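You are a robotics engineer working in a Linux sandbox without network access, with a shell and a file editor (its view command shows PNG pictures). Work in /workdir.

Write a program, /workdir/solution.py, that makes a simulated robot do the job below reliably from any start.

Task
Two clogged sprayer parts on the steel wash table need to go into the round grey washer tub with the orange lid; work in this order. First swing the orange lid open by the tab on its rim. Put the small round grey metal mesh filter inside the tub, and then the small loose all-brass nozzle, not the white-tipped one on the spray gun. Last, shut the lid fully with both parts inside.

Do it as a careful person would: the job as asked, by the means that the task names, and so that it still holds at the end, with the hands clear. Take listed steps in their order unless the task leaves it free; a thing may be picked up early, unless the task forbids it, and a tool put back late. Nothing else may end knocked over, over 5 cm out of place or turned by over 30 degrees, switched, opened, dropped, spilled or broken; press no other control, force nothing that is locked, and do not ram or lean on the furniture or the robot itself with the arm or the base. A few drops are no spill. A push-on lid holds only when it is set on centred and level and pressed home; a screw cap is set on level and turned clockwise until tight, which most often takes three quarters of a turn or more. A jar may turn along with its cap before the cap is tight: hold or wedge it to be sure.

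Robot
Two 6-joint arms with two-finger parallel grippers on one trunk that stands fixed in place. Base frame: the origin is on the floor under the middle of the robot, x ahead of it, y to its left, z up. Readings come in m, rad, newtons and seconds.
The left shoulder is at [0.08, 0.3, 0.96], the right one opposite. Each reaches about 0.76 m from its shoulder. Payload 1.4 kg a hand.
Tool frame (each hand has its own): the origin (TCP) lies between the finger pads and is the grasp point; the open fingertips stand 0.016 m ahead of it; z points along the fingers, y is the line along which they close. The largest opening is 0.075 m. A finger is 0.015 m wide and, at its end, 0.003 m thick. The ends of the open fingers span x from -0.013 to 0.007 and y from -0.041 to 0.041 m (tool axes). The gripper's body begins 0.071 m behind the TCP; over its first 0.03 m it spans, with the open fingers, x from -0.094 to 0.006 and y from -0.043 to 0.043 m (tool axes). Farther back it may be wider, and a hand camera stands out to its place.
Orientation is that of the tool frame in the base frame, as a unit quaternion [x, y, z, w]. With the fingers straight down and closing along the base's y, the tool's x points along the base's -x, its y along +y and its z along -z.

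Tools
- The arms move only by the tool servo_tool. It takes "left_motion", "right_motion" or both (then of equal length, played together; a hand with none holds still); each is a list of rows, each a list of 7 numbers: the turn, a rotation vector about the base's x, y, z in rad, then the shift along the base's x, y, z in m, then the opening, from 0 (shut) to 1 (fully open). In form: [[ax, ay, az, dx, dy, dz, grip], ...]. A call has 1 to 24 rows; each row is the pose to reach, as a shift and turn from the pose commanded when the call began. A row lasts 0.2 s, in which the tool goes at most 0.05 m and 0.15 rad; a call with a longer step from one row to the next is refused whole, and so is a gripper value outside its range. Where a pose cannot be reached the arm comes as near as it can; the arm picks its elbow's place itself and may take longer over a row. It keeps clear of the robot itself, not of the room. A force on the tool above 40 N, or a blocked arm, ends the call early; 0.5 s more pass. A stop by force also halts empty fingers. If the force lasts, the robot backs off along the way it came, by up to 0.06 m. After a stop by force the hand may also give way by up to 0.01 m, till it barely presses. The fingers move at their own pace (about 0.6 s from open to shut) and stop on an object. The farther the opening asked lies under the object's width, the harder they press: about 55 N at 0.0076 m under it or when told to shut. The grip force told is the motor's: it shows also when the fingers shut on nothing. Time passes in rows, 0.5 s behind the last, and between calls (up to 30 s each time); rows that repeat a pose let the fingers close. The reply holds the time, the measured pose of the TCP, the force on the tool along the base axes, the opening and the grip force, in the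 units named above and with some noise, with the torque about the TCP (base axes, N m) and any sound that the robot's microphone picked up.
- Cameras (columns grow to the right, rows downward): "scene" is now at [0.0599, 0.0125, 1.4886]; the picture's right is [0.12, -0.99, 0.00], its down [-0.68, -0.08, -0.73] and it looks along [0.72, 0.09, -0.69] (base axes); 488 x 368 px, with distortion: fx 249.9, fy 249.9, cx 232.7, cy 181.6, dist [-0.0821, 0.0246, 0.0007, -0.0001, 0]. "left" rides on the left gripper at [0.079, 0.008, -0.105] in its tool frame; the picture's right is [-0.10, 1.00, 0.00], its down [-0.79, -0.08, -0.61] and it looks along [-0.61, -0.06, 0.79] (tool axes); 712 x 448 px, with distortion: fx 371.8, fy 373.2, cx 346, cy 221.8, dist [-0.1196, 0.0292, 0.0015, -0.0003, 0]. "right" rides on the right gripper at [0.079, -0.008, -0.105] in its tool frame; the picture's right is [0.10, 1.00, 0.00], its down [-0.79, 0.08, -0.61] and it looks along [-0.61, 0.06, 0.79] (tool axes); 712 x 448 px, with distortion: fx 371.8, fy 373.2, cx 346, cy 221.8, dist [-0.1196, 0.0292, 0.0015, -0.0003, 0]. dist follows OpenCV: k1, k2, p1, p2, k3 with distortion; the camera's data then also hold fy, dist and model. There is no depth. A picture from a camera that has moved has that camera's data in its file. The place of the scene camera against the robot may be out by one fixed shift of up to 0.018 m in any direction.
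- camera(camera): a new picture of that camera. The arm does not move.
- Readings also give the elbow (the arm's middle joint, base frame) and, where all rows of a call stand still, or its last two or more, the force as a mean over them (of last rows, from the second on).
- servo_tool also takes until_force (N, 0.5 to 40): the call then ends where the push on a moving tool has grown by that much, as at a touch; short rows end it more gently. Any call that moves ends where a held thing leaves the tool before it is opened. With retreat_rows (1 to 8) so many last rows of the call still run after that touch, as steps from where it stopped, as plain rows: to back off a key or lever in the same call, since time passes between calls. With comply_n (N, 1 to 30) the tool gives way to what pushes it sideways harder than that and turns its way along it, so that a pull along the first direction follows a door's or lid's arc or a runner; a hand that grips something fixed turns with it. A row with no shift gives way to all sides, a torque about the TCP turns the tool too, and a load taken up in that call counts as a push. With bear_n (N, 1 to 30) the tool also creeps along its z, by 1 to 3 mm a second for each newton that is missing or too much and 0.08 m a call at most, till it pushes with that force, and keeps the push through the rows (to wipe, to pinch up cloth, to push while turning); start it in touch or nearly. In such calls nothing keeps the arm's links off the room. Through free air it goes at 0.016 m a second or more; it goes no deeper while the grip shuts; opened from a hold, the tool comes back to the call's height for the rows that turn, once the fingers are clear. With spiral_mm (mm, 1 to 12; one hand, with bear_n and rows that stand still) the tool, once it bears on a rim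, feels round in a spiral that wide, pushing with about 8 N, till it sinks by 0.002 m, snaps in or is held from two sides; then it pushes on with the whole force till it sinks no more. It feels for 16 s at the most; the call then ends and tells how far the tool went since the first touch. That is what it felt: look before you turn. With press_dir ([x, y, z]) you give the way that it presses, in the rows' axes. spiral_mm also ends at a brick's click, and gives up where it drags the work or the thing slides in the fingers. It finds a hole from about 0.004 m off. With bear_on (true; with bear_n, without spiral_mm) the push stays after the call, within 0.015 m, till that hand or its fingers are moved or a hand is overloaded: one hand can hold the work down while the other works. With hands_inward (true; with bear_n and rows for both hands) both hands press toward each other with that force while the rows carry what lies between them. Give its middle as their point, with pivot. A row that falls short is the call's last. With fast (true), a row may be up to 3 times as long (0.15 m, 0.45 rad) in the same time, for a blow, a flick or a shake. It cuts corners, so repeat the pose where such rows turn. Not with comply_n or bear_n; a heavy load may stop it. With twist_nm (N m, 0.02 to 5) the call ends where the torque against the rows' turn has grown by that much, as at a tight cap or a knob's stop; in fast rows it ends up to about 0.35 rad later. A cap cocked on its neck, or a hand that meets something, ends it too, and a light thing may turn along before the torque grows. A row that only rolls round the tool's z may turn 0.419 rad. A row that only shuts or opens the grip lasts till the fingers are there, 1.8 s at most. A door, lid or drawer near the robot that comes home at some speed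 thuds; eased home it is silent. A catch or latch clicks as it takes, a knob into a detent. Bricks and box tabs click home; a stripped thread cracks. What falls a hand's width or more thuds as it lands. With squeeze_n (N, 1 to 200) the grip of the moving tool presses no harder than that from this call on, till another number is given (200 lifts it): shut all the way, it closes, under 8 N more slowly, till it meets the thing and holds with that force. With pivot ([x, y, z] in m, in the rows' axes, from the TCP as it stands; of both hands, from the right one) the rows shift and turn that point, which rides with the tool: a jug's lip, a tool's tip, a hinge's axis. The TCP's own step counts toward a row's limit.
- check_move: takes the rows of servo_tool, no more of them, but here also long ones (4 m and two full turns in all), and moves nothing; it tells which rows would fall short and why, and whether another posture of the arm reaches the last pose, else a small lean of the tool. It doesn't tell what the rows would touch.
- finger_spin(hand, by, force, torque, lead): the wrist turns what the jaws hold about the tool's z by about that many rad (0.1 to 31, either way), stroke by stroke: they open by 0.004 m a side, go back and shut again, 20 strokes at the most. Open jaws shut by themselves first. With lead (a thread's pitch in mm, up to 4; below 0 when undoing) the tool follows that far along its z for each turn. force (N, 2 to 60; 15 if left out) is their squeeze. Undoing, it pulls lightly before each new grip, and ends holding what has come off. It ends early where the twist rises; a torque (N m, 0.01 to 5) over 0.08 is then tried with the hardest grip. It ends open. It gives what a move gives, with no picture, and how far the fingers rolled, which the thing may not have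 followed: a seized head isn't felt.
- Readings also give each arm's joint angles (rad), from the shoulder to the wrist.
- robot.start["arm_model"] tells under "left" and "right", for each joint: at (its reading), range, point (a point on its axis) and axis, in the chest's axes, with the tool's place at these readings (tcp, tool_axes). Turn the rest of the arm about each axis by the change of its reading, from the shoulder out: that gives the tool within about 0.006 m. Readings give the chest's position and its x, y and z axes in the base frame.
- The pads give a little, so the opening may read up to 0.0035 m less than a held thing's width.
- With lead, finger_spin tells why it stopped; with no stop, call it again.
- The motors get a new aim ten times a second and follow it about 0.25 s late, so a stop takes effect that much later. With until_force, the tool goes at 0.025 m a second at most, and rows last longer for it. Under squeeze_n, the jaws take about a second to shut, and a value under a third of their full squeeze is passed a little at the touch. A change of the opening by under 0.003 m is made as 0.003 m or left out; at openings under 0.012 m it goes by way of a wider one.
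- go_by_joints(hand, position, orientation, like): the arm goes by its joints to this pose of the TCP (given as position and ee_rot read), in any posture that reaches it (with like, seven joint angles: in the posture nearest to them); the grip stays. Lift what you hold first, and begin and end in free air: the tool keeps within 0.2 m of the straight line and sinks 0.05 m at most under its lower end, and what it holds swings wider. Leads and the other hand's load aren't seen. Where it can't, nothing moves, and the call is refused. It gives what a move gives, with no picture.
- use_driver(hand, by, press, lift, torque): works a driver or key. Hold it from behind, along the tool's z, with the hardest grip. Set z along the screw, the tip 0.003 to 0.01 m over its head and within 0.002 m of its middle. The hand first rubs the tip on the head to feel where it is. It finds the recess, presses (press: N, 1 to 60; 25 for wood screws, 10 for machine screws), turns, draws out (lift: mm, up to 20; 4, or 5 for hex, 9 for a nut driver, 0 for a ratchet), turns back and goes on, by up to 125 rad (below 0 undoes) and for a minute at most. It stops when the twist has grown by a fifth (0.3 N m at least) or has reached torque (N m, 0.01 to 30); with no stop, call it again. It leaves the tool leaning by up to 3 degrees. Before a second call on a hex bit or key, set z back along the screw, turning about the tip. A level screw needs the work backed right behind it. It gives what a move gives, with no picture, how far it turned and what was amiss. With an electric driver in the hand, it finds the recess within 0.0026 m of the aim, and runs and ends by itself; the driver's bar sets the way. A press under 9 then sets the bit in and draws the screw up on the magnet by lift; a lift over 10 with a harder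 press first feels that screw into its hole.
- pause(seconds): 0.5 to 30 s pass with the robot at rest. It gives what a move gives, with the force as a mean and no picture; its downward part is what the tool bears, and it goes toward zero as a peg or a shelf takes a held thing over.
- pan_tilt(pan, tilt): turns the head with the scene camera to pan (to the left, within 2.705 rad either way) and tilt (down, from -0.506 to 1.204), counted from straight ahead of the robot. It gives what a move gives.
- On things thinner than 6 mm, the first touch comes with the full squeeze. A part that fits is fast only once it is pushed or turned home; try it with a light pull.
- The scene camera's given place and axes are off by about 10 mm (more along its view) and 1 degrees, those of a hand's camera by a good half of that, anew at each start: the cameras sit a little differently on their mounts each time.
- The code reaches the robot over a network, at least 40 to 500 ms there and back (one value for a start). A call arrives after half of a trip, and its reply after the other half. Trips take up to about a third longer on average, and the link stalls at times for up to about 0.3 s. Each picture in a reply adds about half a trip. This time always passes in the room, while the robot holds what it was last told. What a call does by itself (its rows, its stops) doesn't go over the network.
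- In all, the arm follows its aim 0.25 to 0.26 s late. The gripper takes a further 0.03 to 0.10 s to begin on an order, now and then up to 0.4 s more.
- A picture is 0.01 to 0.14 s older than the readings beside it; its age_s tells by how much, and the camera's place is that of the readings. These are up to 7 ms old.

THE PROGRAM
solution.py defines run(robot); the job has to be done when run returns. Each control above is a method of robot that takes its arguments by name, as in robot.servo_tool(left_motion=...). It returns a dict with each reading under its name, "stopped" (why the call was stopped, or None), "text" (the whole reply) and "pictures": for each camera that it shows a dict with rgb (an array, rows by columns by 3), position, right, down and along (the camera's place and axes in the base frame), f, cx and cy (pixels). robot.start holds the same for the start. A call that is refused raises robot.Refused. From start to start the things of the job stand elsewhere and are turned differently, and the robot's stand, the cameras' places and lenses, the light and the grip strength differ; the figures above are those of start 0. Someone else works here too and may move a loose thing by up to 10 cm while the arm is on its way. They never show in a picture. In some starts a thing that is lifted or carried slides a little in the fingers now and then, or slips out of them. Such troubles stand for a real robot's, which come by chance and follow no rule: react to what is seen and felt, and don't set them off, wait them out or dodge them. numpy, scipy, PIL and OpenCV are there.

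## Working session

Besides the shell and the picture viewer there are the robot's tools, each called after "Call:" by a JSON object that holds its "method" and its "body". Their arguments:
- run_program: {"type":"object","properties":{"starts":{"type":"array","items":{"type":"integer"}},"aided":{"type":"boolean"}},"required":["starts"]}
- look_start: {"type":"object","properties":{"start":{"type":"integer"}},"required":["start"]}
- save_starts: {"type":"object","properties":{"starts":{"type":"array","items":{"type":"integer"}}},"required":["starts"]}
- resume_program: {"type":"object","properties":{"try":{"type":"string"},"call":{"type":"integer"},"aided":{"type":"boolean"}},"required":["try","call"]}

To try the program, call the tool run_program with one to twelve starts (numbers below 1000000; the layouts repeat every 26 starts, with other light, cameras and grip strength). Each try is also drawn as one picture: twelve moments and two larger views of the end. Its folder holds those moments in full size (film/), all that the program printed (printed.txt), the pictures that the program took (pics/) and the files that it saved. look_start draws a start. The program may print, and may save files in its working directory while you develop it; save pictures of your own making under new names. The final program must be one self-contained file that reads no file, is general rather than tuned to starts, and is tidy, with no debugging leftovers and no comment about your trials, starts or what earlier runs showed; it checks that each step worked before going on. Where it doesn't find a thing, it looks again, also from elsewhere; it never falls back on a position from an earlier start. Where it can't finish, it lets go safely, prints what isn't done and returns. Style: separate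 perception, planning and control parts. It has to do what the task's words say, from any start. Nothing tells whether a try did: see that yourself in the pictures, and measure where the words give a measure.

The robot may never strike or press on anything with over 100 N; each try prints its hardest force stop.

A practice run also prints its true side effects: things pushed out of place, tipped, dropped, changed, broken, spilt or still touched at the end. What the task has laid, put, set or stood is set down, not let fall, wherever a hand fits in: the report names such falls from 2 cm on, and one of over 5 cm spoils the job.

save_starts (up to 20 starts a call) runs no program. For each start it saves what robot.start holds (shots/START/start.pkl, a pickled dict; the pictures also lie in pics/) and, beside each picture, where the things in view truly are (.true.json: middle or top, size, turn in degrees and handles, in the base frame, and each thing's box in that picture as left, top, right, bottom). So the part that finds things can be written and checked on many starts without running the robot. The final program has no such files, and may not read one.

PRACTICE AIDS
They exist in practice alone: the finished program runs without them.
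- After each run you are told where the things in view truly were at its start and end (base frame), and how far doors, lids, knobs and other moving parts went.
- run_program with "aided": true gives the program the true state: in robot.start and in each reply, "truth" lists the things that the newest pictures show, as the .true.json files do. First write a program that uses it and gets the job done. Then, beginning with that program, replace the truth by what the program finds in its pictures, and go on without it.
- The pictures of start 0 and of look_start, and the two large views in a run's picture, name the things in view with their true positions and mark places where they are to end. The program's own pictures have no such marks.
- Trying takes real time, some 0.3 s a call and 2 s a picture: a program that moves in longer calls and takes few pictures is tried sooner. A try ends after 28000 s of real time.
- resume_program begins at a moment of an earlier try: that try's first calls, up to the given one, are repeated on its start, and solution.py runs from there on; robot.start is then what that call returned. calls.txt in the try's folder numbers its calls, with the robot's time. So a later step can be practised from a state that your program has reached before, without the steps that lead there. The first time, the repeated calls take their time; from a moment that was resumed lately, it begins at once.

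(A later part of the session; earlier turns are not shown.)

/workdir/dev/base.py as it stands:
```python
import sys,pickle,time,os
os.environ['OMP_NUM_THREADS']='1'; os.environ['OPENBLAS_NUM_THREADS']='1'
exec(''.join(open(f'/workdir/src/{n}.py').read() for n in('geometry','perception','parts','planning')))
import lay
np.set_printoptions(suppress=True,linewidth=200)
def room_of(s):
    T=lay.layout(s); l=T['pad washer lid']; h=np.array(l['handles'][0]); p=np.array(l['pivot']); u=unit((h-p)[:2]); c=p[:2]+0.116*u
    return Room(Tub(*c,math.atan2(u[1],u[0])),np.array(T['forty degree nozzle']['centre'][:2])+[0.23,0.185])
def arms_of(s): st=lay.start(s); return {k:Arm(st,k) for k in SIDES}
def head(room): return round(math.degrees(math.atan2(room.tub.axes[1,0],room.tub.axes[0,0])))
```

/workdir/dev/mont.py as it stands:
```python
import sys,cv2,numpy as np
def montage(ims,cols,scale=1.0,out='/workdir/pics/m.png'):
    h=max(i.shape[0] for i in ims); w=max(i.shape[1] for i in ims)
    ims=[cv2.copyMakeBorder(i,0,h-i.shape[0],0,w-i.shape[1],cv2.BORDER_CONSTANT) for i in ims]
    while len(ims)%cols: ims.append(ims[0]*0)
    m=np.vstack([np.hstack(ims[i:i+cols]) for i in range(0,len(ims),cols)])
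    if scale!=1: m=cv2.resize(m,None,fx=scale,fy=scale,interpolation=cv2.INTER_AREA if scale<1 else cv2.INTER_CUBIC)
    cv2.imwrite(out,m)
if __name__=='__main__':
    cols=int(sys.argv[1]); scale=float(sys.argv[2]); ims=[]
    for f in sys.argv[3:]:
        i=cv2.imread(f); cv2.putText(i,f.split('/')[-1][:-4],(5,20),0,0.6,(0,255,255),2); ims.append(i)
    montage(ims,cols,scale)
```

Call:
{"method": "run_program", "body": {"starts": [95,96,98,99,100,101,104,105,112,116,123,129]}}

```text
start 95: the program ran to its end; ended at 284 s after 163 calls; force stops 0; side effects: none; picture: runs/038_start95/film.png
truly, at the start (base frame, m): pad washer lid middle [0.596, -0.068, 0.917], turned to -0.0 degrees (shut 0.0, open 95.0); foam cannon mesh filter middle [0.457, -0.309, 0.808], turned -71.0 degrees; pad washer middle [0.603, -0.066, 0.855], turned -78.0 degrees; air blow gun middle [0.6, 0.352, 0.812], turned 61.0 degrees; wash sponge middle [0.5, -0.43, 0.817]; air blow gun trigger middle [0.562, 0.345, 0.812], turned to -0.0 degrees (shut 0.0, open 18.0); forty degree nozzle middle [0.64, -0.235, 0.816], turned 90.0 degrees; pad washer crank middle [0.609, -0.103, 0.945], turned to -0.0 degrees (shut 0.0, open 360.0); spray gun trigger middle [0.584, -0.568, 0.816], turned to -0.0 degrees (shut 0.0, open 18.0); spray gun middle [0.577, -0.445, 0.816], turned 86.0 degrees
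truly, at the end (base frame, m): pad washer lid middle [0.596, -0.068, 0.917], turned to -0.0 degrees (shut 0.0, open 95.0); pad washer middle [0.603, -0.066, 0.855], turned -78.0 degrees; wash sponge middle [0.5, -0.43, 0.817]; air blow gun middle [0.6, 0.352, 0.812], turned 61.0 degrees; air blow gun trigger middle [0.562, 0.345, 0.812], turned to -0.0 degrees (shut 0.0, open 18.0); spray gun trigger middle [0.584, -0.568, 0.816], turned to -0.0 degrees (shut 0.0, open 18.0); pad washer crank middle [0.609, -0.103, 0.945], turned to 0.5 degrees (shut 0.0, open 360.0); spray gun middle [0.577, -0.445, 0.816], turned 86.0 degrees; forty degree nozzle middle [0.64, -0.235, 0.816], turned 90.0 degrees
truly, parts that move: pad washer lid turns from 0 (shut) to 95 (open) degrees: -0 at the start, -0 to 87.6 on the way, -0 at the end; air blow gun trigger turns from 0 (shut) to 18 (open) degrees: -0 at the start, -0 to -0 on the way, -0 at the end; pad washer crank turns from 0 (shut) to 360 (open) degrees: -0 at the start, -0.3 to 0.8 on the way, 0.5 at the end; spray gun trigger turns from 0 (shut) to 18 (open) degrees: -0 at the start, -0 to -0 on the way, -0 at the end; foamer vent button slides from 0 (shut) to 3 (open) mm: -0 at the start, -0 to -0 on the way, -0 at the end; foamer pump slides from 0 (shut) to 55 (open) mm: -0 at the start, -0 to -0 on the way, -0 at the end; foamer thumb trigger slides from 0 (shut) to 3 (open) mm: -0 at the start, -0 to -0 on the way, -0 at the end; sprung scrubbing wheel slides from 0 (shut) to 24 (open) mm: -0 at the start, -0 to -0 on the way, -0 at the end
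Done: both parts are in the tub and the lid is shut.

start 96: the program ran to its end; ended at 291 s after 161 calls; force stops 0; side effects: none; picture: runs/038_start96/film.png
truly, at the start (base frame, m): pad washer lid middle [0.513, -0.075, 0.917], turned to -0.0 degrees (shut 0.0, open 95.0); foam cannon mesh filter middle [0.503, -0.266, 0.808], turned 68.0 degrees; pad washer middle [0.52, -0.075, 0.855], turned -90.0 degrees; clogged brass nozzle middle [0.471, 0.094, 0.817], turned -68.0 degrees; air blow gun middle [0.55, 0.302, 0.812], turned 61.0 degrees; air blow gun trigger middle [0.512, 0.295, 0.812], turned to -0.0 degrees (shut 0.0, open 18.0); wash sponge middle [0.45, -0.48, 0.817]; forty degree nozzle middle [0.59, -0.285, 0.816], turned 90.0 degrees; pad washer crank middle [0.518, -0.112, 0.945], turned to -0.0 degrees (shut 0.0, open 360.0); spray gun trigger middle [0.534, -0.618, 0.816], turned to -0.0 degrees (shut 0.0, open 18.0); spray gun middle [0.527, -0.495, 0.816], turned 86.0 degrees; microfiber towel middle [0.825, 0.24, 0.803], its own corners [[0.911, 0.153, 0.801], [0.912, 0.16, 0.803], [0.907, 0.159, 0.804], [0.903, 0.157, 0.806]], 27% lying open
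truly, at the end (base frame, m): pad washer lid middle [0.513, -0.074, 0.917], turned to 0.0 degrees (shut 0.0, open 95.0); pad washer middle [0.521, -0.074, 0.855], turned -91.0 degrees; wash sponge middle [0.45, -0.48, 0.817]; air blow gun trigger middle [0.512, 0.295, 0.812], turned to -0.0 degrees (shut 0.0, open 18.0); air blow gun middle [0.55, 0.302, 0.812], turned 61.0 degrees; pad washer crank middle [0.518, -0.111, 0.945], turned to -0.1 degrees (shut 0.0, open 360.0); forty degree nozzle middle [0.59, -0.285, 0.816], turned 90.0 degrees; spray gun trigger middle [0.534, -0.618, 0.816], turned to -0.0 degrees (shut 0.0, open 18.0); spray gun middle [0.527, -0.495, 0.816], turned 86.0 degrees; sprung scrubbing wheel middle [0.518, -0.074, 0.856], slid to 0.0169 (shut 0.0, open 0.024)
truly, parts that move: pad washer lid turns from 0 (shut) to 95 (open) degrees: -0 at the start, -0 to 87.9 on the way, 0 at the end; air blow gun trigger turns from 0 (shut) to 18 (open) degrees: -0 at the start, -0 to -0 on the way, -0 at the end; pad washer crank turns from 0 (shut) to 360 (open) degrees: -0 at the start, -0.7 to -0 on the way, -0.1 at the end; spray gun trigger turns from 0 (shut) to 18 (open) degrees: -0 at the start, -0 to -0 on the way, -0 at the end; foamer vent button slides from 0 (shut) to 3 (open) mm: -0 at the start, -0 to -0 on the way, -0 at the end; foamer pump slides from 0 (shut) to 55 (open) mm: -0 at the start, -0 to -0 on the way, -0 at the end; foamer thumb trigger slides from 0 (shut) to 3 (open) mm: -0 at the start, -0 to -0 on the way, -0 at the end; sprung scrubbing wheel slides from 0 (shut) to 24 (open) mm: -0 at the start, -0 to 16.9 on the way, 16.9 at the end
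Done: both parts are in the tub and the lid is shut.

start 98: the program ran to its end; ended at 251 s after 153 calls; force stops 0; side effects: none; picture: runs/038_start98/film.png
truly, at the start (base frame, m): pad washer lid middle [0.534, 0.011, 0.917], turned to -0.0 degrees (shut 0.0, open 95.0); foam cannon mesh filter middle [0.461, -0.192, 0.808], turned -21.0 degrees; pad washer middle [0.541, 0.011, 0.855], turned -94.0 degrees; clogged brass nozzle middle [0.408, 0.207, 0.817], turned 99.0 degrees; air blow gun middle [0.55, 0.352, 0.812], turned 61.0 degrees; air blow gun trigger middle [0.512, 0.345, 0.812], turned to -0.0 degrees (shut 0.0, open 18.0); wash sponge middle [0.45, -0.43, 0.817]; forty degree nozzle middle [0.59, -0.235, 0.816], turned 90.0 degrees; spray gun trigger middle [0.534, -0.568, 0.816], turned to -0.0 degrees (shut 0.0, open 18.0); pad washer crank middle [0.536, -0.026, 0.945], turned to -0.0 degrees (shut 0.0, open 360.0); spray gun middle [0.527, -0.445, 0.816], turned 86.0 degrees; microfiber towel middle [0.825, 0.29, 0.803], its own corners [[0.911, 0.203, 0.801], [0.912, 0.21, 0.803], [0.907, 0.209, 0.804], [0.903, 0.207, 0.806]], 27% lying open
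truly, at the end (base frame, m): pad washer lid middle [0.534, 0.011, 0.917], turned to 0.0 degrees (shut 0.0, open 95.0); foam cannon mesh filter middle [0.513, 0.028, 0.82], turned -47.0 degrees; pad washer middle [0.542, 0.011, 0.855], turned -94.0 degrees; clogged brass nozzle middle [0.514, -0.024, 0.829], turned 80.0 degrees; wash sponge middle [0.45, -0.43, 0.817]; air blow gun middle [0.55, 0.352, 0.812], turned 61.0 degrees; air blow gun trigger middle [0.512, 0.345, 0.812], turned to -0.0 degrees (shut 0.0, open 18.0); spray gun trigger middle [0.534, -0.568, 0.816], turned to -0.0 degrees (shut 0.0, open 18.0); spray gun middle [0.527, -0.445, 0.816], turned 86.0 degrees; forty degree nozzle middle [0.59, -0.235, 0.816], turned 90.0 degrees; pad washer crank middle [0.537, -0.026, 0.945], turned to 0.5 degrees (shut 0.0, open 360.0)
truly, parts that move: pad washer lid turns from 0 (shut) to 95 (open) degrees: -0 at the start, -0 to 87.2 on the way, 0 at the end; air blow gun trigger turns from 0 (shut) to 18 (open) degrees: -0 at the start, -0 to -0 on the way, -0 at the end; spray gun trigger turns from 0 (shut) to 18 (open) degrees: -0 at the start, -0 to -0 on the way, -0 at the end; pad washer crank turns from 0 (shut) to 360 (open) degrees: -0 at the start, -0.2 to 0.5 on the way, 0.5 at the end; foamer vent button slides from 0 (shut) to 3 (open) mm: -0 at the start, -0 to -0 on the way, -0 at the end; foamer pump slides from 0 (shut) to 55 (open) mm: -0 at the start, -0 to -0 on the way, -0 at the end; foamer thumb trigger slides from 0 (shut) to 3 (open) mm: -0 at the start, -0 to -0 on the way, -0 at the end; sprung scrubbing wheel slides from 0 (shut) to 24 (open) mm: -0 at the start, -0 to 16.9 on the way, 16.9 at the end
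Done: both parts are in the tub and the lid is shut.

start 99: the program ran to its end; ended at 358 s after 188 calls; force stops 0; side effects: none; picture: runs/038_start99/film.png
truly, at the start (base frame, m): pad washer lid middle [0.535, 0.001, 0.917], turned to -0.0 degrees (shut 0.0, open 95.0); foam cannon mesh filter middle [0.386, -0.236, 0.808], turned 159.0 degrees; pad washer middle [0.536, -0.006, 0.855], turned -174.0 degrees; clogged brass nozzle middle [0.48, 0.191, 0.817], turned -28.0 degrees; air blow gun middle [0.55, 0.352, 0.812], turned 61.0 degrees; air blow gun trigger middle [0.512, 0.345, 0.812], turned to -0.0 degrees (shut 0.0, open 18.0); wash sponge middle [0.45, -0.43, 0.817]; forty degree nozzle middle [0.59, -0.235, 0.816], turned 90.0 degrees; spray gun trigger middle [0.534, -0.568, 0.816], turned to -0.0 degrees (shut 0.0, open 18.0); pad washer crank middle [0.5, -0.008, 0.945], turned to -0.0 degrees (shut 0.0, open 360.0); spray gun middle [0.527, -0.445, 0.816], turned 86.0 degrees; microfiber towel middle [0.825, 0.29, 0.803], its own corners [[0.911, 0.203, 0.801], [0.912, 0.21, 0.803], [0.907, 0.209, 0.804], [0.903, 0.207, 0.806]], 27% lying open
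truly, at the end (base frame, m): pad washer lid middle [0.531, 0.001, 0.917], turned to 0.0 degrees (shut 0.0, open 95.0); foam cannon mesh filter middle [0.525, 0.014, 0.82], turned 174.0 degrees; pad washer middle [0.532, -0.007, 0.855], turned -172.0 degrees; clogged brass nozzle middle [0.591, 0.004, 0.829], turned -91.0 degrees; wash sponge middle [0.45, -0.43, 0.817]; air blow gun middle [0.55, 0.352, 0.812], turned 61.0 degrees; air blow gun trigger middle [0.512, 0.345, 0.812], turned to -0.0 degrees (shut 0.0, open 18.0); spray gun trigger middle [0.534, -0.568, 0.816], turned to -0.0 degrees (shut 0.0, open 18.0); spray gun middle [0.527, -0.445, 0.816], turned 86.0 degrees; forty degree nozzle middle [0.59, -0.235, 0.816], turned 90.0 degrees; pad washer crank middle [0.496, -0.011, 0.945], turned to 3.1 degrees (shut 0.0, open 360.0)
truly, parts that move: pad washer lid turns from 0 (shut) to 95 (open) degrees: -0 at the start, -0 to 90.5 on the way, 0 at the end; air blow gun trigger turns from 0 (shut) to 18 (open) degrees: -0 at the start, -0 to -0 on the way, -0 at the end; spray gun trigger turns from 0 (shut) to 18 (open) degrees: -0 at the start, -0 to -0 on the way, -0 at the end; pad washer crank turns from 0 (shut) to 360 (open) degrees: -0 at the start, -0.1 to 3.1 on the way, 3.1 at the end; foamer vent button slides from 0 (shut) to 3 (open) mm: -0 at the start, -0 to -0 on the way, -0 at the end; foamer pump slides from 0 (shut) to 55 (open) mm: -0 at the start, -0 to -0 on the way, -0 at the end; foamer thumb trigger slides from 0 (shut) to 3 (open) mm: -0 at the start, -0 to -0 on the way, -0 at the end; sprung scrubbing wheel slides from 0 (shut) to 24 (open) mm: -0 at the start, -0 to 16.9 on the way, 16.9 at the end
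Done: both parts are in the tub and the lid is shut.

start 100: the program ran to its end; ended at 313 s after 177 calls; force stops 0; side effects: none; picture: runs/038_start100/film.png
truly, at the start (base frame, m): pad washer lid middle [0.529, 0.041, 0.917], turned to -0.0 degrees (shut 0.0, open 95.0); foam cannon mesh filter middle [0.335, -0.158, 0.808], turned -20.0 degrees; pad washer middle [0.53, 0.034, 0.855], turned -172.0 degrees; clogged brass nozzle middle [0.496, 0.219, 0.817], turned -48.0 degrees; wash sponge middle [0.4, -0.38, 0.817]; air blow gun middle [0.5, 0.402, 0.812], turned 61.0 degrees; air blow gun trigger middle [0.462, 0.395, 0.812], turned to -0.0 degrees (shut 0.0, open 18.0); forty degree nozzle middle [0.54, -0.185, 0.816], turned 90.0 degrees; spray gun trigger middle [0.484, -0.518, 0.816], turned to -0.0 degrees (shut 0.0, open 18.0); spray gun middle [0.477, -0.395, 0.816], turned 86.0 degrees; pad washer crank middle [0.494, 0.031, 0.945], turned to -0.0 degrees (shut 0.0, open 360.0); microfiber towel middle [0.775, 0.34, 0.803], its own corners [[0.861, 0.253, 0.801], [0.862, 0.26, 0.803], [0.857, 0.259, 0.804], [0.853, 0.257, 0.806]], 27% lying open; blower trigger middle [0.8, -0.445, 0.971], slid to -0.0 (shut 0.0, open 0.003); cordless blower middle [0.8, -0.445, 0.886], turned 90.0 degrees
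truly, at the end (base frame, m): pad washer lid middle [0.524, 0.04, 0.917], turned to 0.0 degrees (shut 0.0, open 95.0); foam cannon mesh filter middle [0.536, 0.065, 0.82], turned -9.0 degrees; pad washer middle [0.526, 0.033, 0.855], turned -169.0 degrees; clogged brass nozzle middle [0.51, 0.016, 0.829], turned -43.0 degrees; wash sponge middle [0.4, -0.38, 0.817]; air blow gun middle [0.5, 0.402, 0.812], turned 61.0 degrees; air blow gun trigger middle [0.462, 0.395, 0.812], turned to -0.0 degrees (shut 0.0, open 18.0); spray gun trigger middle [0.484, -0.518, 0.816], turned to -0.0 degrees (shut 0.0, open 18.0); spray gun middle [0.477, -0.395, 0.816], turned 86.0 degrees; forty degree nozzle middle [0.54, -0.185, 0.816], turned 90.0 degrees; pad washer crank middle [0.489, 0.028, 0.945], turned to -0.5 degrees (shut 0.0, open 360.0); blower trigger middle [0.8, -0.445, 0.971], slid to -0.0 (shut 0.0, open 0.003); fifteen degree nozzle middle [0.855, -0.38, 1.075], turned 90.0 degrees; twenty-five degree nozzle middle [0.855, -0.45, 1.075], turned 90.0 degrees; sprung scrubbing wheel middle [0.525, 0.035, 0.856], slid to 0.0169 (shut 0.0, open 0.024)
truly, parts that move: pad washer lid turns from 0 (shut) to 95 (open) degrees: -0 at the start, -0 to 89.1 on the way, 0 at the end; air blow gun trigger turns from 0 (shut) to 18 (open) degrees: -0 at the start, -0 to -0 on the way, -0 at the end; spray gun trigger turns from 0 (shut) to 18 (open) degrees: -0 at the start, -0 to -0 on the way, -0 at the end; pad washer crank turns from 0 (shut) to 360 (open) degrees: -0 at the start, -1.1 to -0 on the way, -0.5 at the end; blower trigger slides from 0 (shut) to 3 (open) mm: -0 at the start, -0 to -0 on the way, -0 at the end; foamer vent button slides from 0 (shut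) to 3 (open) mm: -0 at the start, -0 to -0 on the way, -0 at the end; foamer pump slides from 0 (shut) to 55 (open) mm: -0 at the start, -0 to -0 on the way, -0 at the end; foamer thumb trigger slides from 0 (shut) to 3 (open) mm: -0 at the start, -0 to -0 on the way, -0 at the end
Done: both parts are in the tub and the lid is shut.

start 101: the program ran to its end; ended at 353 s after 187 calls; force stops 0; side effects: none; picture: runs/038_start101/film.png
truly, at the start (base frame, m): pad washer lid middle [0.571, -0.054, 0.917], turned to -0.0 degrees (shut 0.0, open 95.0); foam cannon mesh filter middle [0.435, -0.324, 0.808], turned -3.0 degrees; pad washer middle [0.572, -0.047, 0.855], turned -7.0 degrees; clogged brass nozzle middle [0.552, 0.224, 0.817], turned -174.0 degrees; air blow gun middle [0.6, 0.352, 0.812], turned 61.0 degrees; wash sponge middle [0.5, -0.43, 0.817]; air blow gun trigger middle [0.562, 0.345, 0.812], turned to -0.0 degrees (shut 0.0, open 18.0); forty degree nozzle middle [0.64, -0.235, 0.816], turned 90.0 degrees; pad washer crank middle [0.608, -0.054, 0.945], turned to -0.0 degrees (shut 0.0, open 360.0); spray gun trigger middle [0.584, -0.568, 0.816], turned to -0.0 degrees (shut 0.0, open 18.0); spray gun middle [0.577, -0.445, 0.816], turned 86.0 degrees
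truly, at the end (base frame, m): pad washer lid middle [0.571, -0.054, 0.917], turned to 0.0 degrees (shut 0.0, open 95.0); pad washer middle [0.572, -0.046, 0.855], turned -7.0 degrees; wash sponge middle [0.5, -0.43, 0.817]; air blow gun middle [0.6, 0.352, 0.812], turned 61.0 degrees; air blow gun trigger middle [0.562, 0.345, 0.812], turned to -0.0 degrees (shut 0.0, open 18.0); spray gun trigger middle [0.584, -0.568, 0.816], turned to -0.0 degrees (shut 0.0, open 18.0); spray gun middle [0.577, -0.445, 0.816], turned 86.0 degrees; forty degree nozzle middle [0.64, -0.235, 0.816], turned 90.0 degrees; pad washer crank middle [0.608, -0.053, 0.945], turned to 0.3 degrees (shut 0.0, open 360.0)
truly, parts that move: pad washer lid turns from 0 (shut) to 95 (open) degrees: -0 at the start, -0 to 90.5 on the way, 0 at the end; air blow gun trigger turns from 0 (shut) to 18 (open) degrees: -0 at the start, -0 to -0 on the way, -0 at the end; pad washer crank turns from 0 (shut) to 360 (open) degrees: -0 at the start, -0.2 to 0.9 on the way, 0.3 at the end; spray gun trigger turns from 0 (shut) to 18 (open) degrees: -0 at the start, -0 to -0 on the way, -0 at the end; foamer vent button slides from 0 (shut) to 3 (open) mm: -0 at the start, -0 to -0 on the way, -0 at the end; foamer pump slides from 0 (shut) to 55 (open) mm: -0 at the start, -0 to -0 on the way, -0 at the end; foamer thumb trigger slides from 0 (shut) to 3 (open) mm: -0 at the start, -0 to -0 on the way, -0 at the end; sprung scrubbing wheel slides from 0 (shut) to 24 (open) mm: -0 at the start, -0 to 16.9 on the way, 16.9 at the end
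Done: both parts are in the tub and the lid is shut.

start 104: the program ran to its end; ended at 267 s after 164 calls; force stops 0; side effects: none; picture: runs/038_start104/film.png
truly, at the start (base frame, m): pad washer lid middle [0.57, -0.028, 0.917], turned to -0.0 degrees (shut 0.0, open 95.0); foam cannon mesh filter middle [0.555, -0.209, 0.808], turned 47.0 degrees; pad washer middle [0.577, -0.028, 0.855], turned -88.0 degrees; clogged brass nozzle middle [0.488, 0.168, 0.817], turned -63.0 degrees; air blow gun middle [0.6, 0.302, 0.812], turned 61.0 degrees; air blow gun trigger middle [0.562, 0.295, 0.812], turned to -0.0 degrees (shut 0.0, open 18.0); wash sponge middle [0.5, -0.48, 0.817]; forty degree nozzle middle [0.64, -0.285, 0.816], turned 90.0 degrees; pad washer crank middle [0.576, -0.065, 0.945], turned to -0.0 degrees (shut 0.0, open 360.0); spray gun trigger middle [0.584, -0.618, 0.816], turned to -0.0 degrees (shut 0.0, open 18.0); spray gun middle [0.577, -0.495, 0.816], turned 86.0 degrees
truly, at the end (base frame, m): pad washer lid middle [0.567, -0.03, 0.917], turned to 0.0 degrees (shut 0.0, open 95.0); pad washer middle [0.575, -0.029, 0.855], turned -87.0 degrees; wash sponge middle [0.5, -0.48, 0.817]; air blow gun middle [0.6, 0.302, 0.812], turned 61.0 degrees; air blow gun trigger middle [0.562, 0.295, 0.812], turned to -0.0 degrees (shut 0.0, open 18.0); forty degree nozzle middle [0.64, -0.285, 0.816], turned 90.0 degrees; pad washer crank middle [0.574, -0.066, 0.945], turned to 0.0 degrees (shut 0.0, open 360.0); spray gun trigger middle [0.584, -0.618, 0.816], turned to -0.0 degrees (shut 0.0, open 18.0); spray gun middle [0.577, -0.495, 0.816], turned 86.0 degrees
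truly, parts that move: pad washer lid turns from 0 (shut) to 95 (open) degrees: -0 at the start, -0 to 88 on the way, 0 at the end; air blow gun trigger turns from 0 (shut) to 18 (open) degrees: -0 at the start, -0 to -0 on the way, -0 at the end; pad washer crank turns from 0 (shut) to 360 (open) degrees: -0 at the start, -0.3 to 0.8 on the way, 0 at the end; spray gun trigger turns from 0 (shut) to 18 (open) degrees: -0 at the start, -0 to -0 on the way, -0 at the end; foamer vent button slides from 0 (shut) to 3 (open) mm: -0 at the start, -0 to -0 on the way, -0 at the end; foamer pump slides from 0 (shut) to 55 (open) mm: -0 at the start, -0 to -0 on the way, -0 at the end; foamer thumb trigger slides from 0 (shut) to 3 (open) mm: -0 at the start, -0 to -0 on the way, -0 at the end; sprung scrubbing wheel slides from 0 (shut) to 24 (open) mm: -0 at the start, -0 to 16.9 on the way, 16.9 at the end
Done: both parts are in the tub and the lid is shut.

start 105: the program ran to its end; ended at 429 s after 259 calls; force stops 1, the hardest at 40 N; side effects: none; picture: runs/038_start105/film.png
truly, at the start (base frame, m): pad washer lid middle [0.528, 0.068, 0.917], turned to -0.0 degrees (shut 0.0, open 95.0); foam cannon mesh filter middle [0.435, -0.124, 0.808], turned -81.0 degrees; pad washer middle [0.521, 0.066, 0.855], turned 105.0 degrees; clogged brass nozzle middle [0.469, 0.264, 0.817], turned 89.0 degrees; wash sponge middle [0.45, -0.38, 0.817]; air blow gun middle [0.55, 0.402, 0.812], turned 61.0 degrees; pad washer crank middle [0.513, 0.102, 0.945], turned to -0.0 degrees (shut 0.0, open 360.0); forty degree nozzle middle [0.59, -0.185, 0.816], turned 90.0 degrees; spray gun trigger middle [0.534, -0.518, 0.816], turned to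 -0.0 degrees (shut 0.0, open 18.0); spray gun middle [0.527, -0.395, 0.816], turned 86.0 degrees; microfiber towel middle [0.825, 0.34, 0.803], its own corners [[0.911, 0.253, 0.801], [0.912, 0.26, 0.803], [0.907, 0.259, 0.804], [0.903, 0.257, 0.806]], 27% lying open
truly, at the end (base frame, m): pad washer lid middle [0.526, 0.066, 0.917], turned to 0.0 degrees (shut 0.0, open 95.0); pad washer middle [0.518, 0.064, 0.855], turned 108.0 degrees; wash sponge middle [0.45, -0.38, 0.817]; air blow gun middle [0.55, 0.402, 0.812], turned 61.0 degrees; air blow gun trigger middle [0.512, 0.395, 0.812], turned to -0.0 degrees (shut 0.0, open 18.0); spray gun trigger middle [0.534, -0.518, 0.816], turned to -0.0 degrees (shut 0.0, open 18.0); spray gun middle [0.527, -0.395, 0.816], turned 86.0 degrees; pad washer crank middle [0.509, 0.099, 0.945], turned to 0.4 degrees (shut 0.0, open 360.0); forty degree nozzle middle [0.59, -0.185, 0.816], turned 90.0 degrees
truly, parts that move: pad washer lid turns from 0 (shut) to 95 (open) degrees: -0 at the start, -0 to 91.8 on the way, 0 at the end; pad washer crank turns from 0 (shut) to 360 (open) degrees: -0 at the start, -0.4 to 0.9 on the way, 0.4 at the end; spray gun trigger turns from 0 (shut) to 18 (open) degrees: -0 at the start, -0 to -0 on the way, -0 at the end; air blow gun trigger turns from 0 (shut) to 18 (open) degrees: -0 at the start, -0 to -0 on the way, -0 at the end; foamer vent button slides from 0 (shut) to 3 (open) mm: -0 at the start, -0 to -0 on the way, -0 at the end; foamer pump slides from 0 (shut) to 55 (open) mm: -0 at the start, -0 to -0 on the way, -0 at the end; foamer thumb trigger slides from 0 (shut) to 3 (open) mm: -0 at the start, -0 to -0 on the way, -0 at the end; blower trigger slides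 from 0 (shut) to 3 (open) mm: -0 at the start, -0 to -0 on the way, -0 at the end
Done: both parts are in the tub and the lid is shut.

start 112: the program ran to its end; ended at 432 s after 283 calls; force stops 0; side effects: none; picture: runs/038_start112/film.png
truly, at the start (base frame, m): pad washer lid middle [0.498, 0.161, 0.917], turned to -0.0 degrees (shut 0.0, open 95.0); foam cannon mesh filter middle [0.48, -0.088, 0.808], turned 75.0 degrees; pad washer middle [0.491, 0.161, 0.855], turned 89.0 degrees; clogged brass nozzle middle [0.523, 0.336, 0.817], turned 96.0 degrees; wash sponge middle [0.45, -0.33, 0.817]; pad washer crank middle [0.494, 0.198, 0.945], turned to -0.0 degrees (shut 0.0, open 360.0); spray gun trigger middle [0.534, -0.468, 0.816], turned to -0.0 degrees (shut 0.0, open 18.0); air blow gun middle [0.55, 0.452, 0.812], turned 61.0 degrees; spray gun middle [0.527, -0.345, 0.816], turned 86.0 degrees; forty degree nozzle middle [0.59, -0.135, 0.816], turned 90.0 degrees
truly, at the end (base frame, m): pad washer lid middle [0.491, 0.156, 0.917], turned to 0.0 degrees (shut 0.0, open 95.0); pad washer middle [0.483, 0.156, 0.855], turned 87.0 degrees; pad washer crank middle [0.488, 0.193, 0.945], turned to -0.1 degrees (shut 0.0, open 360.0); wash sponge middle [0.45, -0.33, 0.817]; air blow gun middle [0.55, 0.452, 0.812], turned 61.0 degrees; air blow gun trigger middle [0.512, 0.445, 0.812], turned to -0.0 degrees (shut 0.0, open 18.0); spray gun trigger middle [0.534, -0.468, 0.816], turned to -0.0 degrees (shut 0.0, open 18.0); spray gun middle [0.527, -0.345, 0.816], turned 86.0 degrees; forty degree nozzle middle [0.59, -0.135, 0.816], turned 90.0 degrees
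truly, parts that move: pad washer lid turns from 0 (shut) to 95 (open) degrees: -0 at the start, -0 to 92.7 on the way, 0 at the end; pad washer crank turns from 0 (shut) to 360 (open) degrees: -0 at the start, -1.4 to 0.3 on the way, -0.1 at the end; spray gun trigger turns from 0 (shut) to 18 (open) degrees: -0 at the start, -0 to -0 on the way, -0 at the end; air blow gun trigger turns from 0 (shut) to 18 (open) degrees: -0 at the start, -0 to -0 on the way, -0 at the end; foamer vent button slides from 0 (shut) to 3 (open) mm: -0 at the start, -0 to -0 on the way, -0 at the end; foamer pump slides from 0 (shut) to 55 (open) mm: -0 at the start, -0 to -0 on the way, -0 at the end; foamer thumb trigger slides from 0 (shut) to 3 (open) mm: -0 at the start, -0 to -0 on the way, -0 at the end; sprung scrubbing wheel slides from 0 (shut) to 24 (open) mm: -0 at the start, -0 to 16.9 on the way, 16.9 at the end
Done: both parts are in the tub and the lid is shut.

start 116: the program ran to its end; ended at 422 s after 250 calls; force stops 0; side effects: none; picture: runs/038_start116/film.png
truly, at the start (base frame, m): pad washer lid middle [0.549, -0.021, 0.917], turned to -0.0 degrees (shut 0.0, open 95.0); foam cannon mesh filter middle [0.446, -0.228, 0.808], turned 79.0 degrees; pad washer middle [0.542, -0.021, 0.855], turned 90.0 degrees; wash sponge middle [0.5, -0.38, 0.817]; air blow gun middle [0.6, 0.402, 0.812], turned 61.0 degrees; forty degree nozzle middle [0.64, -0.185, 0.816], turned 90.0 degrees; spray gun trigger middle [0.584, -0.518, 0.816], turned to -0.0 degrees (shut 0.0, open 18.0); spray gun middle [0.577, -0.395, 0.816], turned 86.0 degrees; pad washer crank middle [0.544, 0.016, 0.945], turned to -0.0 degrees (shut 0.0, open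 360.0)
truly, at the end (base frame, m): pad washer lid middle [0.541, -0.015, 0.917], turned to -0.0 degrees (shut 0.0, open 95.0); pad washer middle [0.534, -0.015, 0.855], turned 91.0 degrees; wash sponge middle [0.5, -0.38, 0.817]; air blow gun middle [0.6, 0.402, 0.812], turned 61.0 degrees; air blow gun trigger middle [0.562, 0.395, 0.812], turned to -0.0 degrees (shut 0.0, open 18.0); spray gun trigger middle [0.584, -0.518, 0.816], turned to -0.0 degrees (shut 0.0, open 18.0); spray gun middle [0.577, -0.395, 0.816], turned 86.0 degrees; pad washer crank middle [0.534, 0.022, 0.945], turned to 1.5 degrees (shut 0.0, open 360.0); forty degree nozzle middle [0.64, -0.185, 0.816], turned 90.0 degrees
truly, parts that move: pad washer lid turns from 0 (shut) to 95 (open) degrees: -0 at the start, -0 to 90.4 on the way, -0 at the end; spray gun trigger turns from 0 (shut) to 18 (open) degrees: -0 at the start, -0 to -0 on the way, -0 at the end; pad washer crank turns from 0 (shut) to 360 (open) degrees: -0 at the start, -0 to 2 on the way, 1.5 at the end; air blow gun trigger turns from 0 (shut) to 18 (open) degrees: -0 at the start, -0 to -0 on the way, -0 at the end; foamer pump slides from 0 (shut) to 55 (open) mm: -0 at the start, -0 to -0 on the way, -0 at the end; foamer vent button slides from 0 (shut) to 3 (open) mm: -0 at the start, -0 to -0 on the way, -0 at the end; foamer thumb trigger slides from 0 (shut) to 3 (open) mm: -0 at the start, -0 to -0 on the way, -0 at the end; sprung scrubbing wheel slides from 0 (shut) to 24 (open) mm: -0 at the start, -0 to 5.5 on the way, 5.5 at the end
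Done: both parts are in the tub and the lid is shut.

start 123: the program ran to its end; ended at 379 s after 230 calls; force stops 0; side effects: none; picture: runs/038_start123/film.png
truly, at the start (base frame, m): pad washer lid middle [0.586, 0.038, 0.917], turned to -0.0 degrees (shut 0.0, open 95.0); pad washer middle [0.579, 0.038, 0.855], turned 89.0 degrees; wash sponge middle [0.5, -0.38, 0.817]; air blow gun middle [0.6, 0.402, 0.812], turned 61.0 degrees; air blow gun trigger middle [0.562, 0.395, 0.812], turned to -0.0 degrees (shut 0.0, open 18.0); forty degree nozzle middle [0.64, -0.185, 0.816], turned 90.0 degrees; spray gun trigger middle [0.584, -0.518, 0.816], turned to -0.0 degrees (shut 0.0, open 18.0); pad washer crank middle [0.582, 0.075, 0.945], turned to -0.0 degrees (shut 0.0, open 360.0); spray gun middle [0.577, -0.395, 0.816], turned 86.0 degrees
truly, at the end (base frame, m): pad washer lid middle [0.589, 0.03, 0.917], turned to 0.0 degrees (shut 0.0, open 95.0); pad washer middle [0.581, 0.03, 0.855], turned 87.0 degrees; wash sponge middle [0.5, -0.38, 0.817]; air blow gun middle [0.6, 0.402, 0.812], turned 61.0 degrees; air blow gun trigger middle [0.562, 0.395, 0.812], turned to -0.0 degrees (shut 0.0, open 18.0); spray gun trigger middle [0.584, -0.518, 0.816], turned to -0.0 degrees (shut 0.0, open 18.0); spray gun middle [0.577, -0.395, 0.816], turned 86.0 degrees; pad washer crank middle [0.587, 0.067, 0.945], turned to -1.8 degrees (shut 0.0, open 360.0); forty degree nozzle middle [0.64, -0.185, 0.816], turned 90.0 degrees
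truly, parts that move: pad washer lid turns from 0 (shut) to 95 (open) degrees: -0 at the start, -0 to 90.6 on the way, 0 at the end; air blow gun trigger turns from 0 (shut) to 18 (open) degrees: -0 at the start, -0 to -0 on the way, -0 at the end; spray gun trigger turns from 0 (shut) to 18 (open) degrees: -0 at the start, -0 to -0 on the way, -0 at the end; pad washer crank turns from 0 (shut) to 360 (open) degrees: -0 at the start, -2.2 to -0 on the way, -1.8 at the end; foamer vent button slides from 0 (shut) to 3 (open) mm: -0 at the start, -0 to -0 on the way, -0 at the end; foamer pump slides from 0 (shut) to 55 (open) mm: -0 at the start, -0 to -0 on the way, -0 at the end; foamer thumb trigger slides from 0 (shut) to 3 (open) mm: -0 at the start, -0 to -0 on the way, -0 at the end; blower trigger slides from 0 (shut) to 3 (open) mm: -0 at the start, -0 to -0 on the way, -0 at the end
Done: both parts are in the tub and the lid is shut.

start 129: the program ran to its end; ended at 257 s after 158 calls; force stops 0; side effects: none; picture: runs/038_start129/film.png
truly, at the start (base frame, m): pad washer lid middle [0.535, -0.026, 0.917], turned to -0.0 degrees (shut 0.0, open 95.0); foam cannon mesh filter middle [0.498, -0.189, 0.808], turned -117.0 degrees; pad washer middle [0.542, -0.026, 0.855], turned -94.0 degrees; clogged brass nozzle middle [0.367, 0.152, 0.817], turned 139.0 degrees; air blow gun middle [0.5, 0.302, 0.812], turned 61.0 degrees; air blow gun trigger middle [0.462, 0.295, 0.812], turned to -0.0 degrees (shut 0.0, open 18.0); forty degree nozzle middle [0.54, -0.285, 0.816], turned 90.0 degrees; wash sponge middle [0.4, -0.48, 0.817]; pad washer crank middle [0.537, -0.063, 0.945], turned to -0.0 degrees (shut 0.0, open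 360.0); spray gun trigger middle [0.484, -0.618, 0.816], turned to -0.0 degrees (shut 0.0, open 18.0); spray gun middle [0.477, -0.495, 0.816], turned 86.0 degrees; microfiber towel middle [0.775, 0.24, 0.803], its own corners [[0.861, 0.153, 0.801], [0.862, 0.16, 0.803], [0.857, 0.159, 0.804], [0.853, 0.157, 0.806]], 27% lying open; pump foamer middle [0.762, -0.1, 0.907], turned -90.0 degrees; foamer head middle [0.77, -0.104, 0.992], turned -90.0 degrees; foamer thumb trigger middle [0.77, -0.14, 1.053], slid to -0.0 (shut 0.0, open 0.003)
truly, at the end (base frame, m): pad washer lid middle [0.535, -0.026, 0.917], turned to 0.0 degrees (shut 0.0, open 95.0); pad washer middle [0.543, -0.026, 0.855], turned -94.0 degrees; clogged brass nozzle middle [0.522, -0.07, 0.829], turned 120.0 degrees; wash sponge middle [0.4, -0.48, 0.817]; air blow gun trigger middle [0.462, 0.295, 0.812], turned to -0.0 degrees (shut 0.0, open 18.0); air blow gun middle [0.5, 0.302, 0.812], turned 61.0 degrees; forty degree nozzle middle [0.54, -0.285, 0.816], turned 90.0 degrees; spray gun trigger middle [0.484, -0.618, 0.816], turned to -0.0 degrees (shut 0.0, open 18.0); spray gun middle [0.477, -0.495, 0.816], turned 86.0 degrees; pad washer crank middle [0.538, -0.063, 0.945], turned to 0.1 degrees (shut 0.0, open 360.0); blower trigger middle [0.8, -0.545, 0.971], slid to -0.0 (shut 0.0, open 0.003); foamer thumb trigger middle [0.77, -0.14, 1.053], slid to -0.0 (shut 0.0, open 0.003); fifteen degree nozzle middle [0.855, -0.48, 1.075], turned 90.0 degrees; foamer head middle [0.77, -0.104, 0.992], turned -90.0 degrees
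truly, parts that move: pad washer lid turns from 0 (shut) to 95 (open) degrees: -0 at the start, -0 to 87.7 on the way, 0 at the end; air blow gun trigger turns from 0 (shut) to 18 (open) degrees: -0 at the start, -0 to -0 on the way, -0 at the end; pad washer crank turns from 0 (shut) to 360 (open) degrees: -0 at the start, -0.3 to 0.1 on the way, 0.1 at the end; spray gun trigger turns from 0 (shut) to 18 (open) degrees: -0 at the start, -0 to -0 on the way, -0 at the end; foamer thumb trigger slides from 0 (shut) to 3 (open) mm: -0 at the start, -0 to -0 on the way, -0 at the end; blower trigger slides from 0 (shut) to 3 (open) mm: -0 at the start, -0 to -0 on the way, -0 at the end; foamer vent button slides from 0 (shut) to 3 (open) mm: -0 at the start, -0 to -0 on the way, -0 at the end; foamer pump slides from 0 (shut) to 55 (open) mm: -0 at the start, -0 to -0 on the way, -0 at the end
Done: both parts are in the tub and the lid is shut.
```

```bash
cd /workdir && cmp solution.py /tmp/solution_038.py && python3 dev/intub.py 038; for s in 95 96 98 99 100 101 104 105 112 116 123 129; do echo "$s: $(ls runs/038_start$s/pics | grep png | sed 's/.png//;s/_left/l/;s/_right/r/;s/_scene/s/' | awk '$1+0>=95' | tr '\n' ' ')"; done
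```

```text
none /workdir/runs/038_start101
none /workdir/runs/038_start123
95: 101r 102s 114r 118r 121s 124l 128l 135l 146l 147s 159l 164r 169l 173l 174s 190l 192s 
96: 107r 111r 114s 117l 121l 128l 137l 138s 151l 156r 161r 167r 189r 191s 
98: 103r 107r 110s 113l 117l 123l 132l 144l 149r 154r 159r 160s 178r 180s 
99: 099l 104r 109l 114r 117r 124r 134r 135s 146r 149s 152l 156l 164l 176l 187l 191l 196r 199r 220r 222s 
100: 097l 114l 115s 127l 131l 133s 136l 140l 143l 149l 157l 158s 171l 175l 180r 184r 205r 208s 
101: 100s 103r 107r 111r 121r 133r 134s 146r 150r 152s 155l 159l 164l 173l 184l 189l 194l 216l 219s 
104: 097r 098s 110r 114r 117s 120l 124l 129l 141l 142s 154l 159r 164l 168l 191l 193s 
105: 096r 097s 113r 116s 117s 120l 125r 129r 136r 147r 148s 160r 163r 166s 169l 173l 178l 182s 185l 189l 194l 203l 204s 214l 218l 221l 243l 245s 248l 274s 276s 279l 284l 293l 295s 
112: 099r 102s 103s 106r 110r 117r 127r 140r 146l 150s 153r 158l 162l 165l 176l 178s 179s 182l 187l 193l 211r 214r 223r 226s 228l 229s 240l 244l 249l 252l 270l 272s 275l 301s 303s 306l 310l 316l 319s 
116: 100l 103s 104s 107r 112r 119r 130r 131s 143r 149l 151s 154l 159l 165l 168s 171l 176l 184l 193l 194s 205l 211r 214r 235r 237s 240r 265s 267s 270l 274l 282l 284s 
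123: 100r 103s 104s 107l 113r 117r 122r 134r 135s 146r 149r 152s 155l 160l 166l 176l 188l 192l 198l 218l 220s 223l 244s 246s 249l 253l 262l 264s 
129: 095r 096s 107r 111r 114s 117l 121l 128l 138l 139s 151l 156r 160r 164r 185r 187s 
```

View /workdir/pics/m.png

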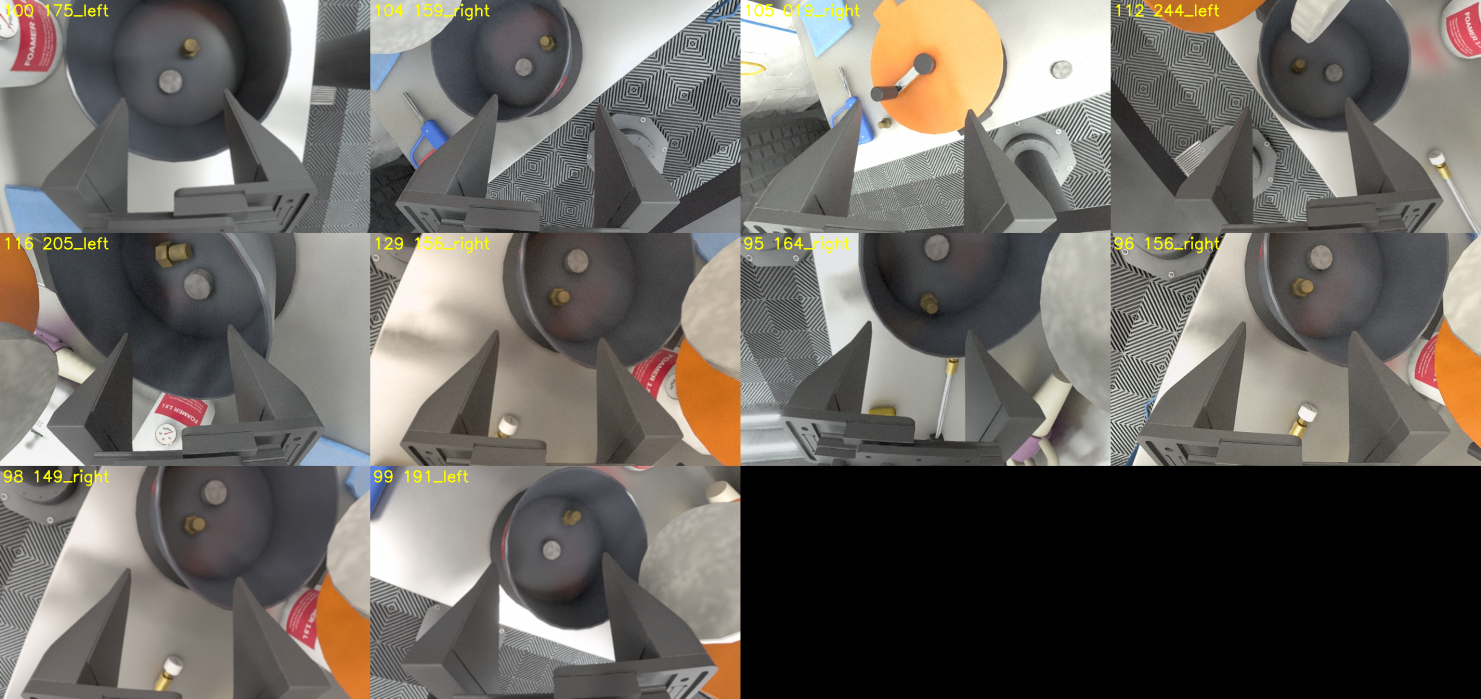

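```bash
cd /workdir && R=runs/038_start; python3 dev/mont.py 4 0.5 ${R}101/pics/184_left.png ${R}105/pics/214_left.png ${R}123/pics/188_left.png ${R}123/pics/149_right.png ${R}105/pics/{173_left,178_left,185_left,194_left}.png ${R}116/pics/{159_left,165_left,171_left,184_left}.png; cp pics/m.png pics/final_check.png; awk '{printf "%s:%s ", $1, substr($4,1,1)}' ${R}105/calls.txt | tr ' ' '\n' | awk -F: '$1>=138 && $1<=165' | tr '\n' ' '; echo; awk '{printf "%s:%s ", $1, substr($4,1,1)}' ${R}116/calls.txt | tr ' ' '\n' | awk -F: '$1>=128 && $1<=160' | tr '\n' ' '
```

```text
138:s 139:c 140:s 141:s 142:c 143:s 144:s 145:c 146:s 147:s 148:s 149:s 150:c 151:s 152:s 153:c 154:s 155:s 156:c 157:s 158:s 159:c 160:s 161:s 162:s 163:s 164:c 165:s 
128:s 129:c 130:s 131:s 132:s 133:c 134:s 135:s 136:s 137:s 138:c 139:s 140:s 141:c 142:s 143:s 144:c 145:s 146:s 147:s 148:c 149:s 150:s 151:s 152:s 153:s 154:s 155:s 156:c 157:s 158:s 159:s 160:s 
```

View /workdir/pics/final_check.png

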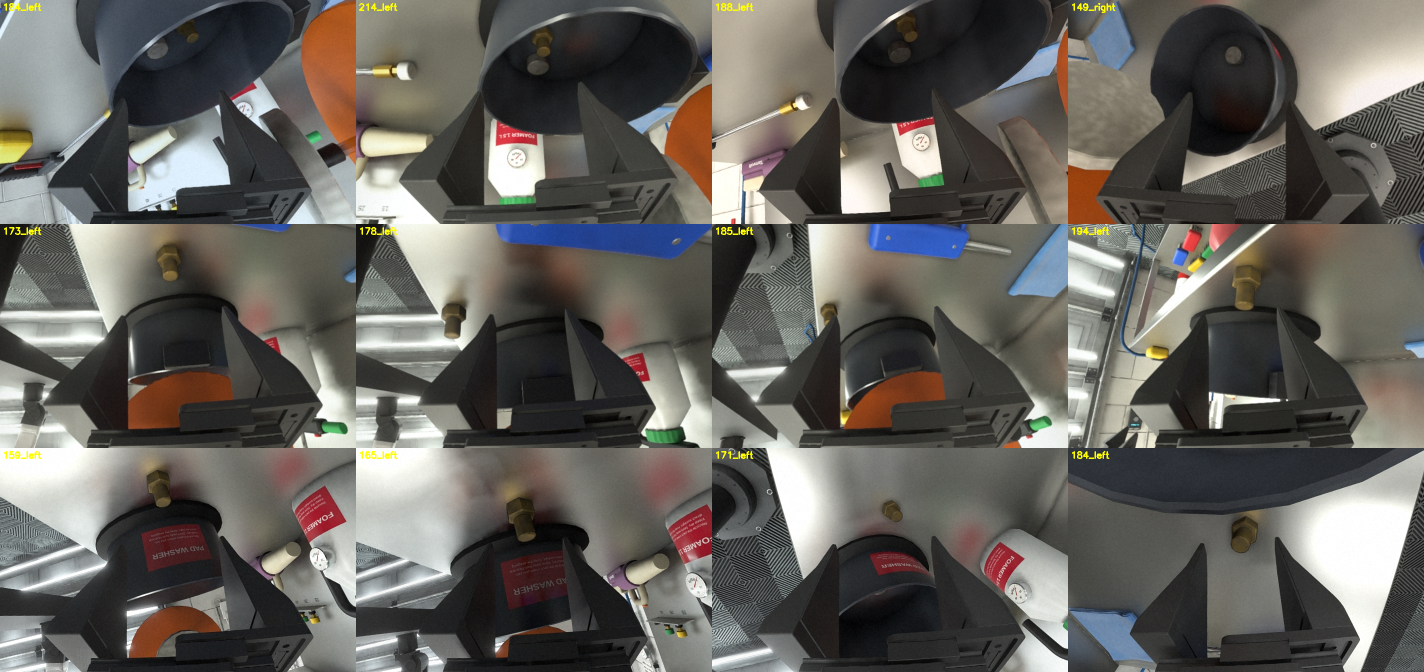

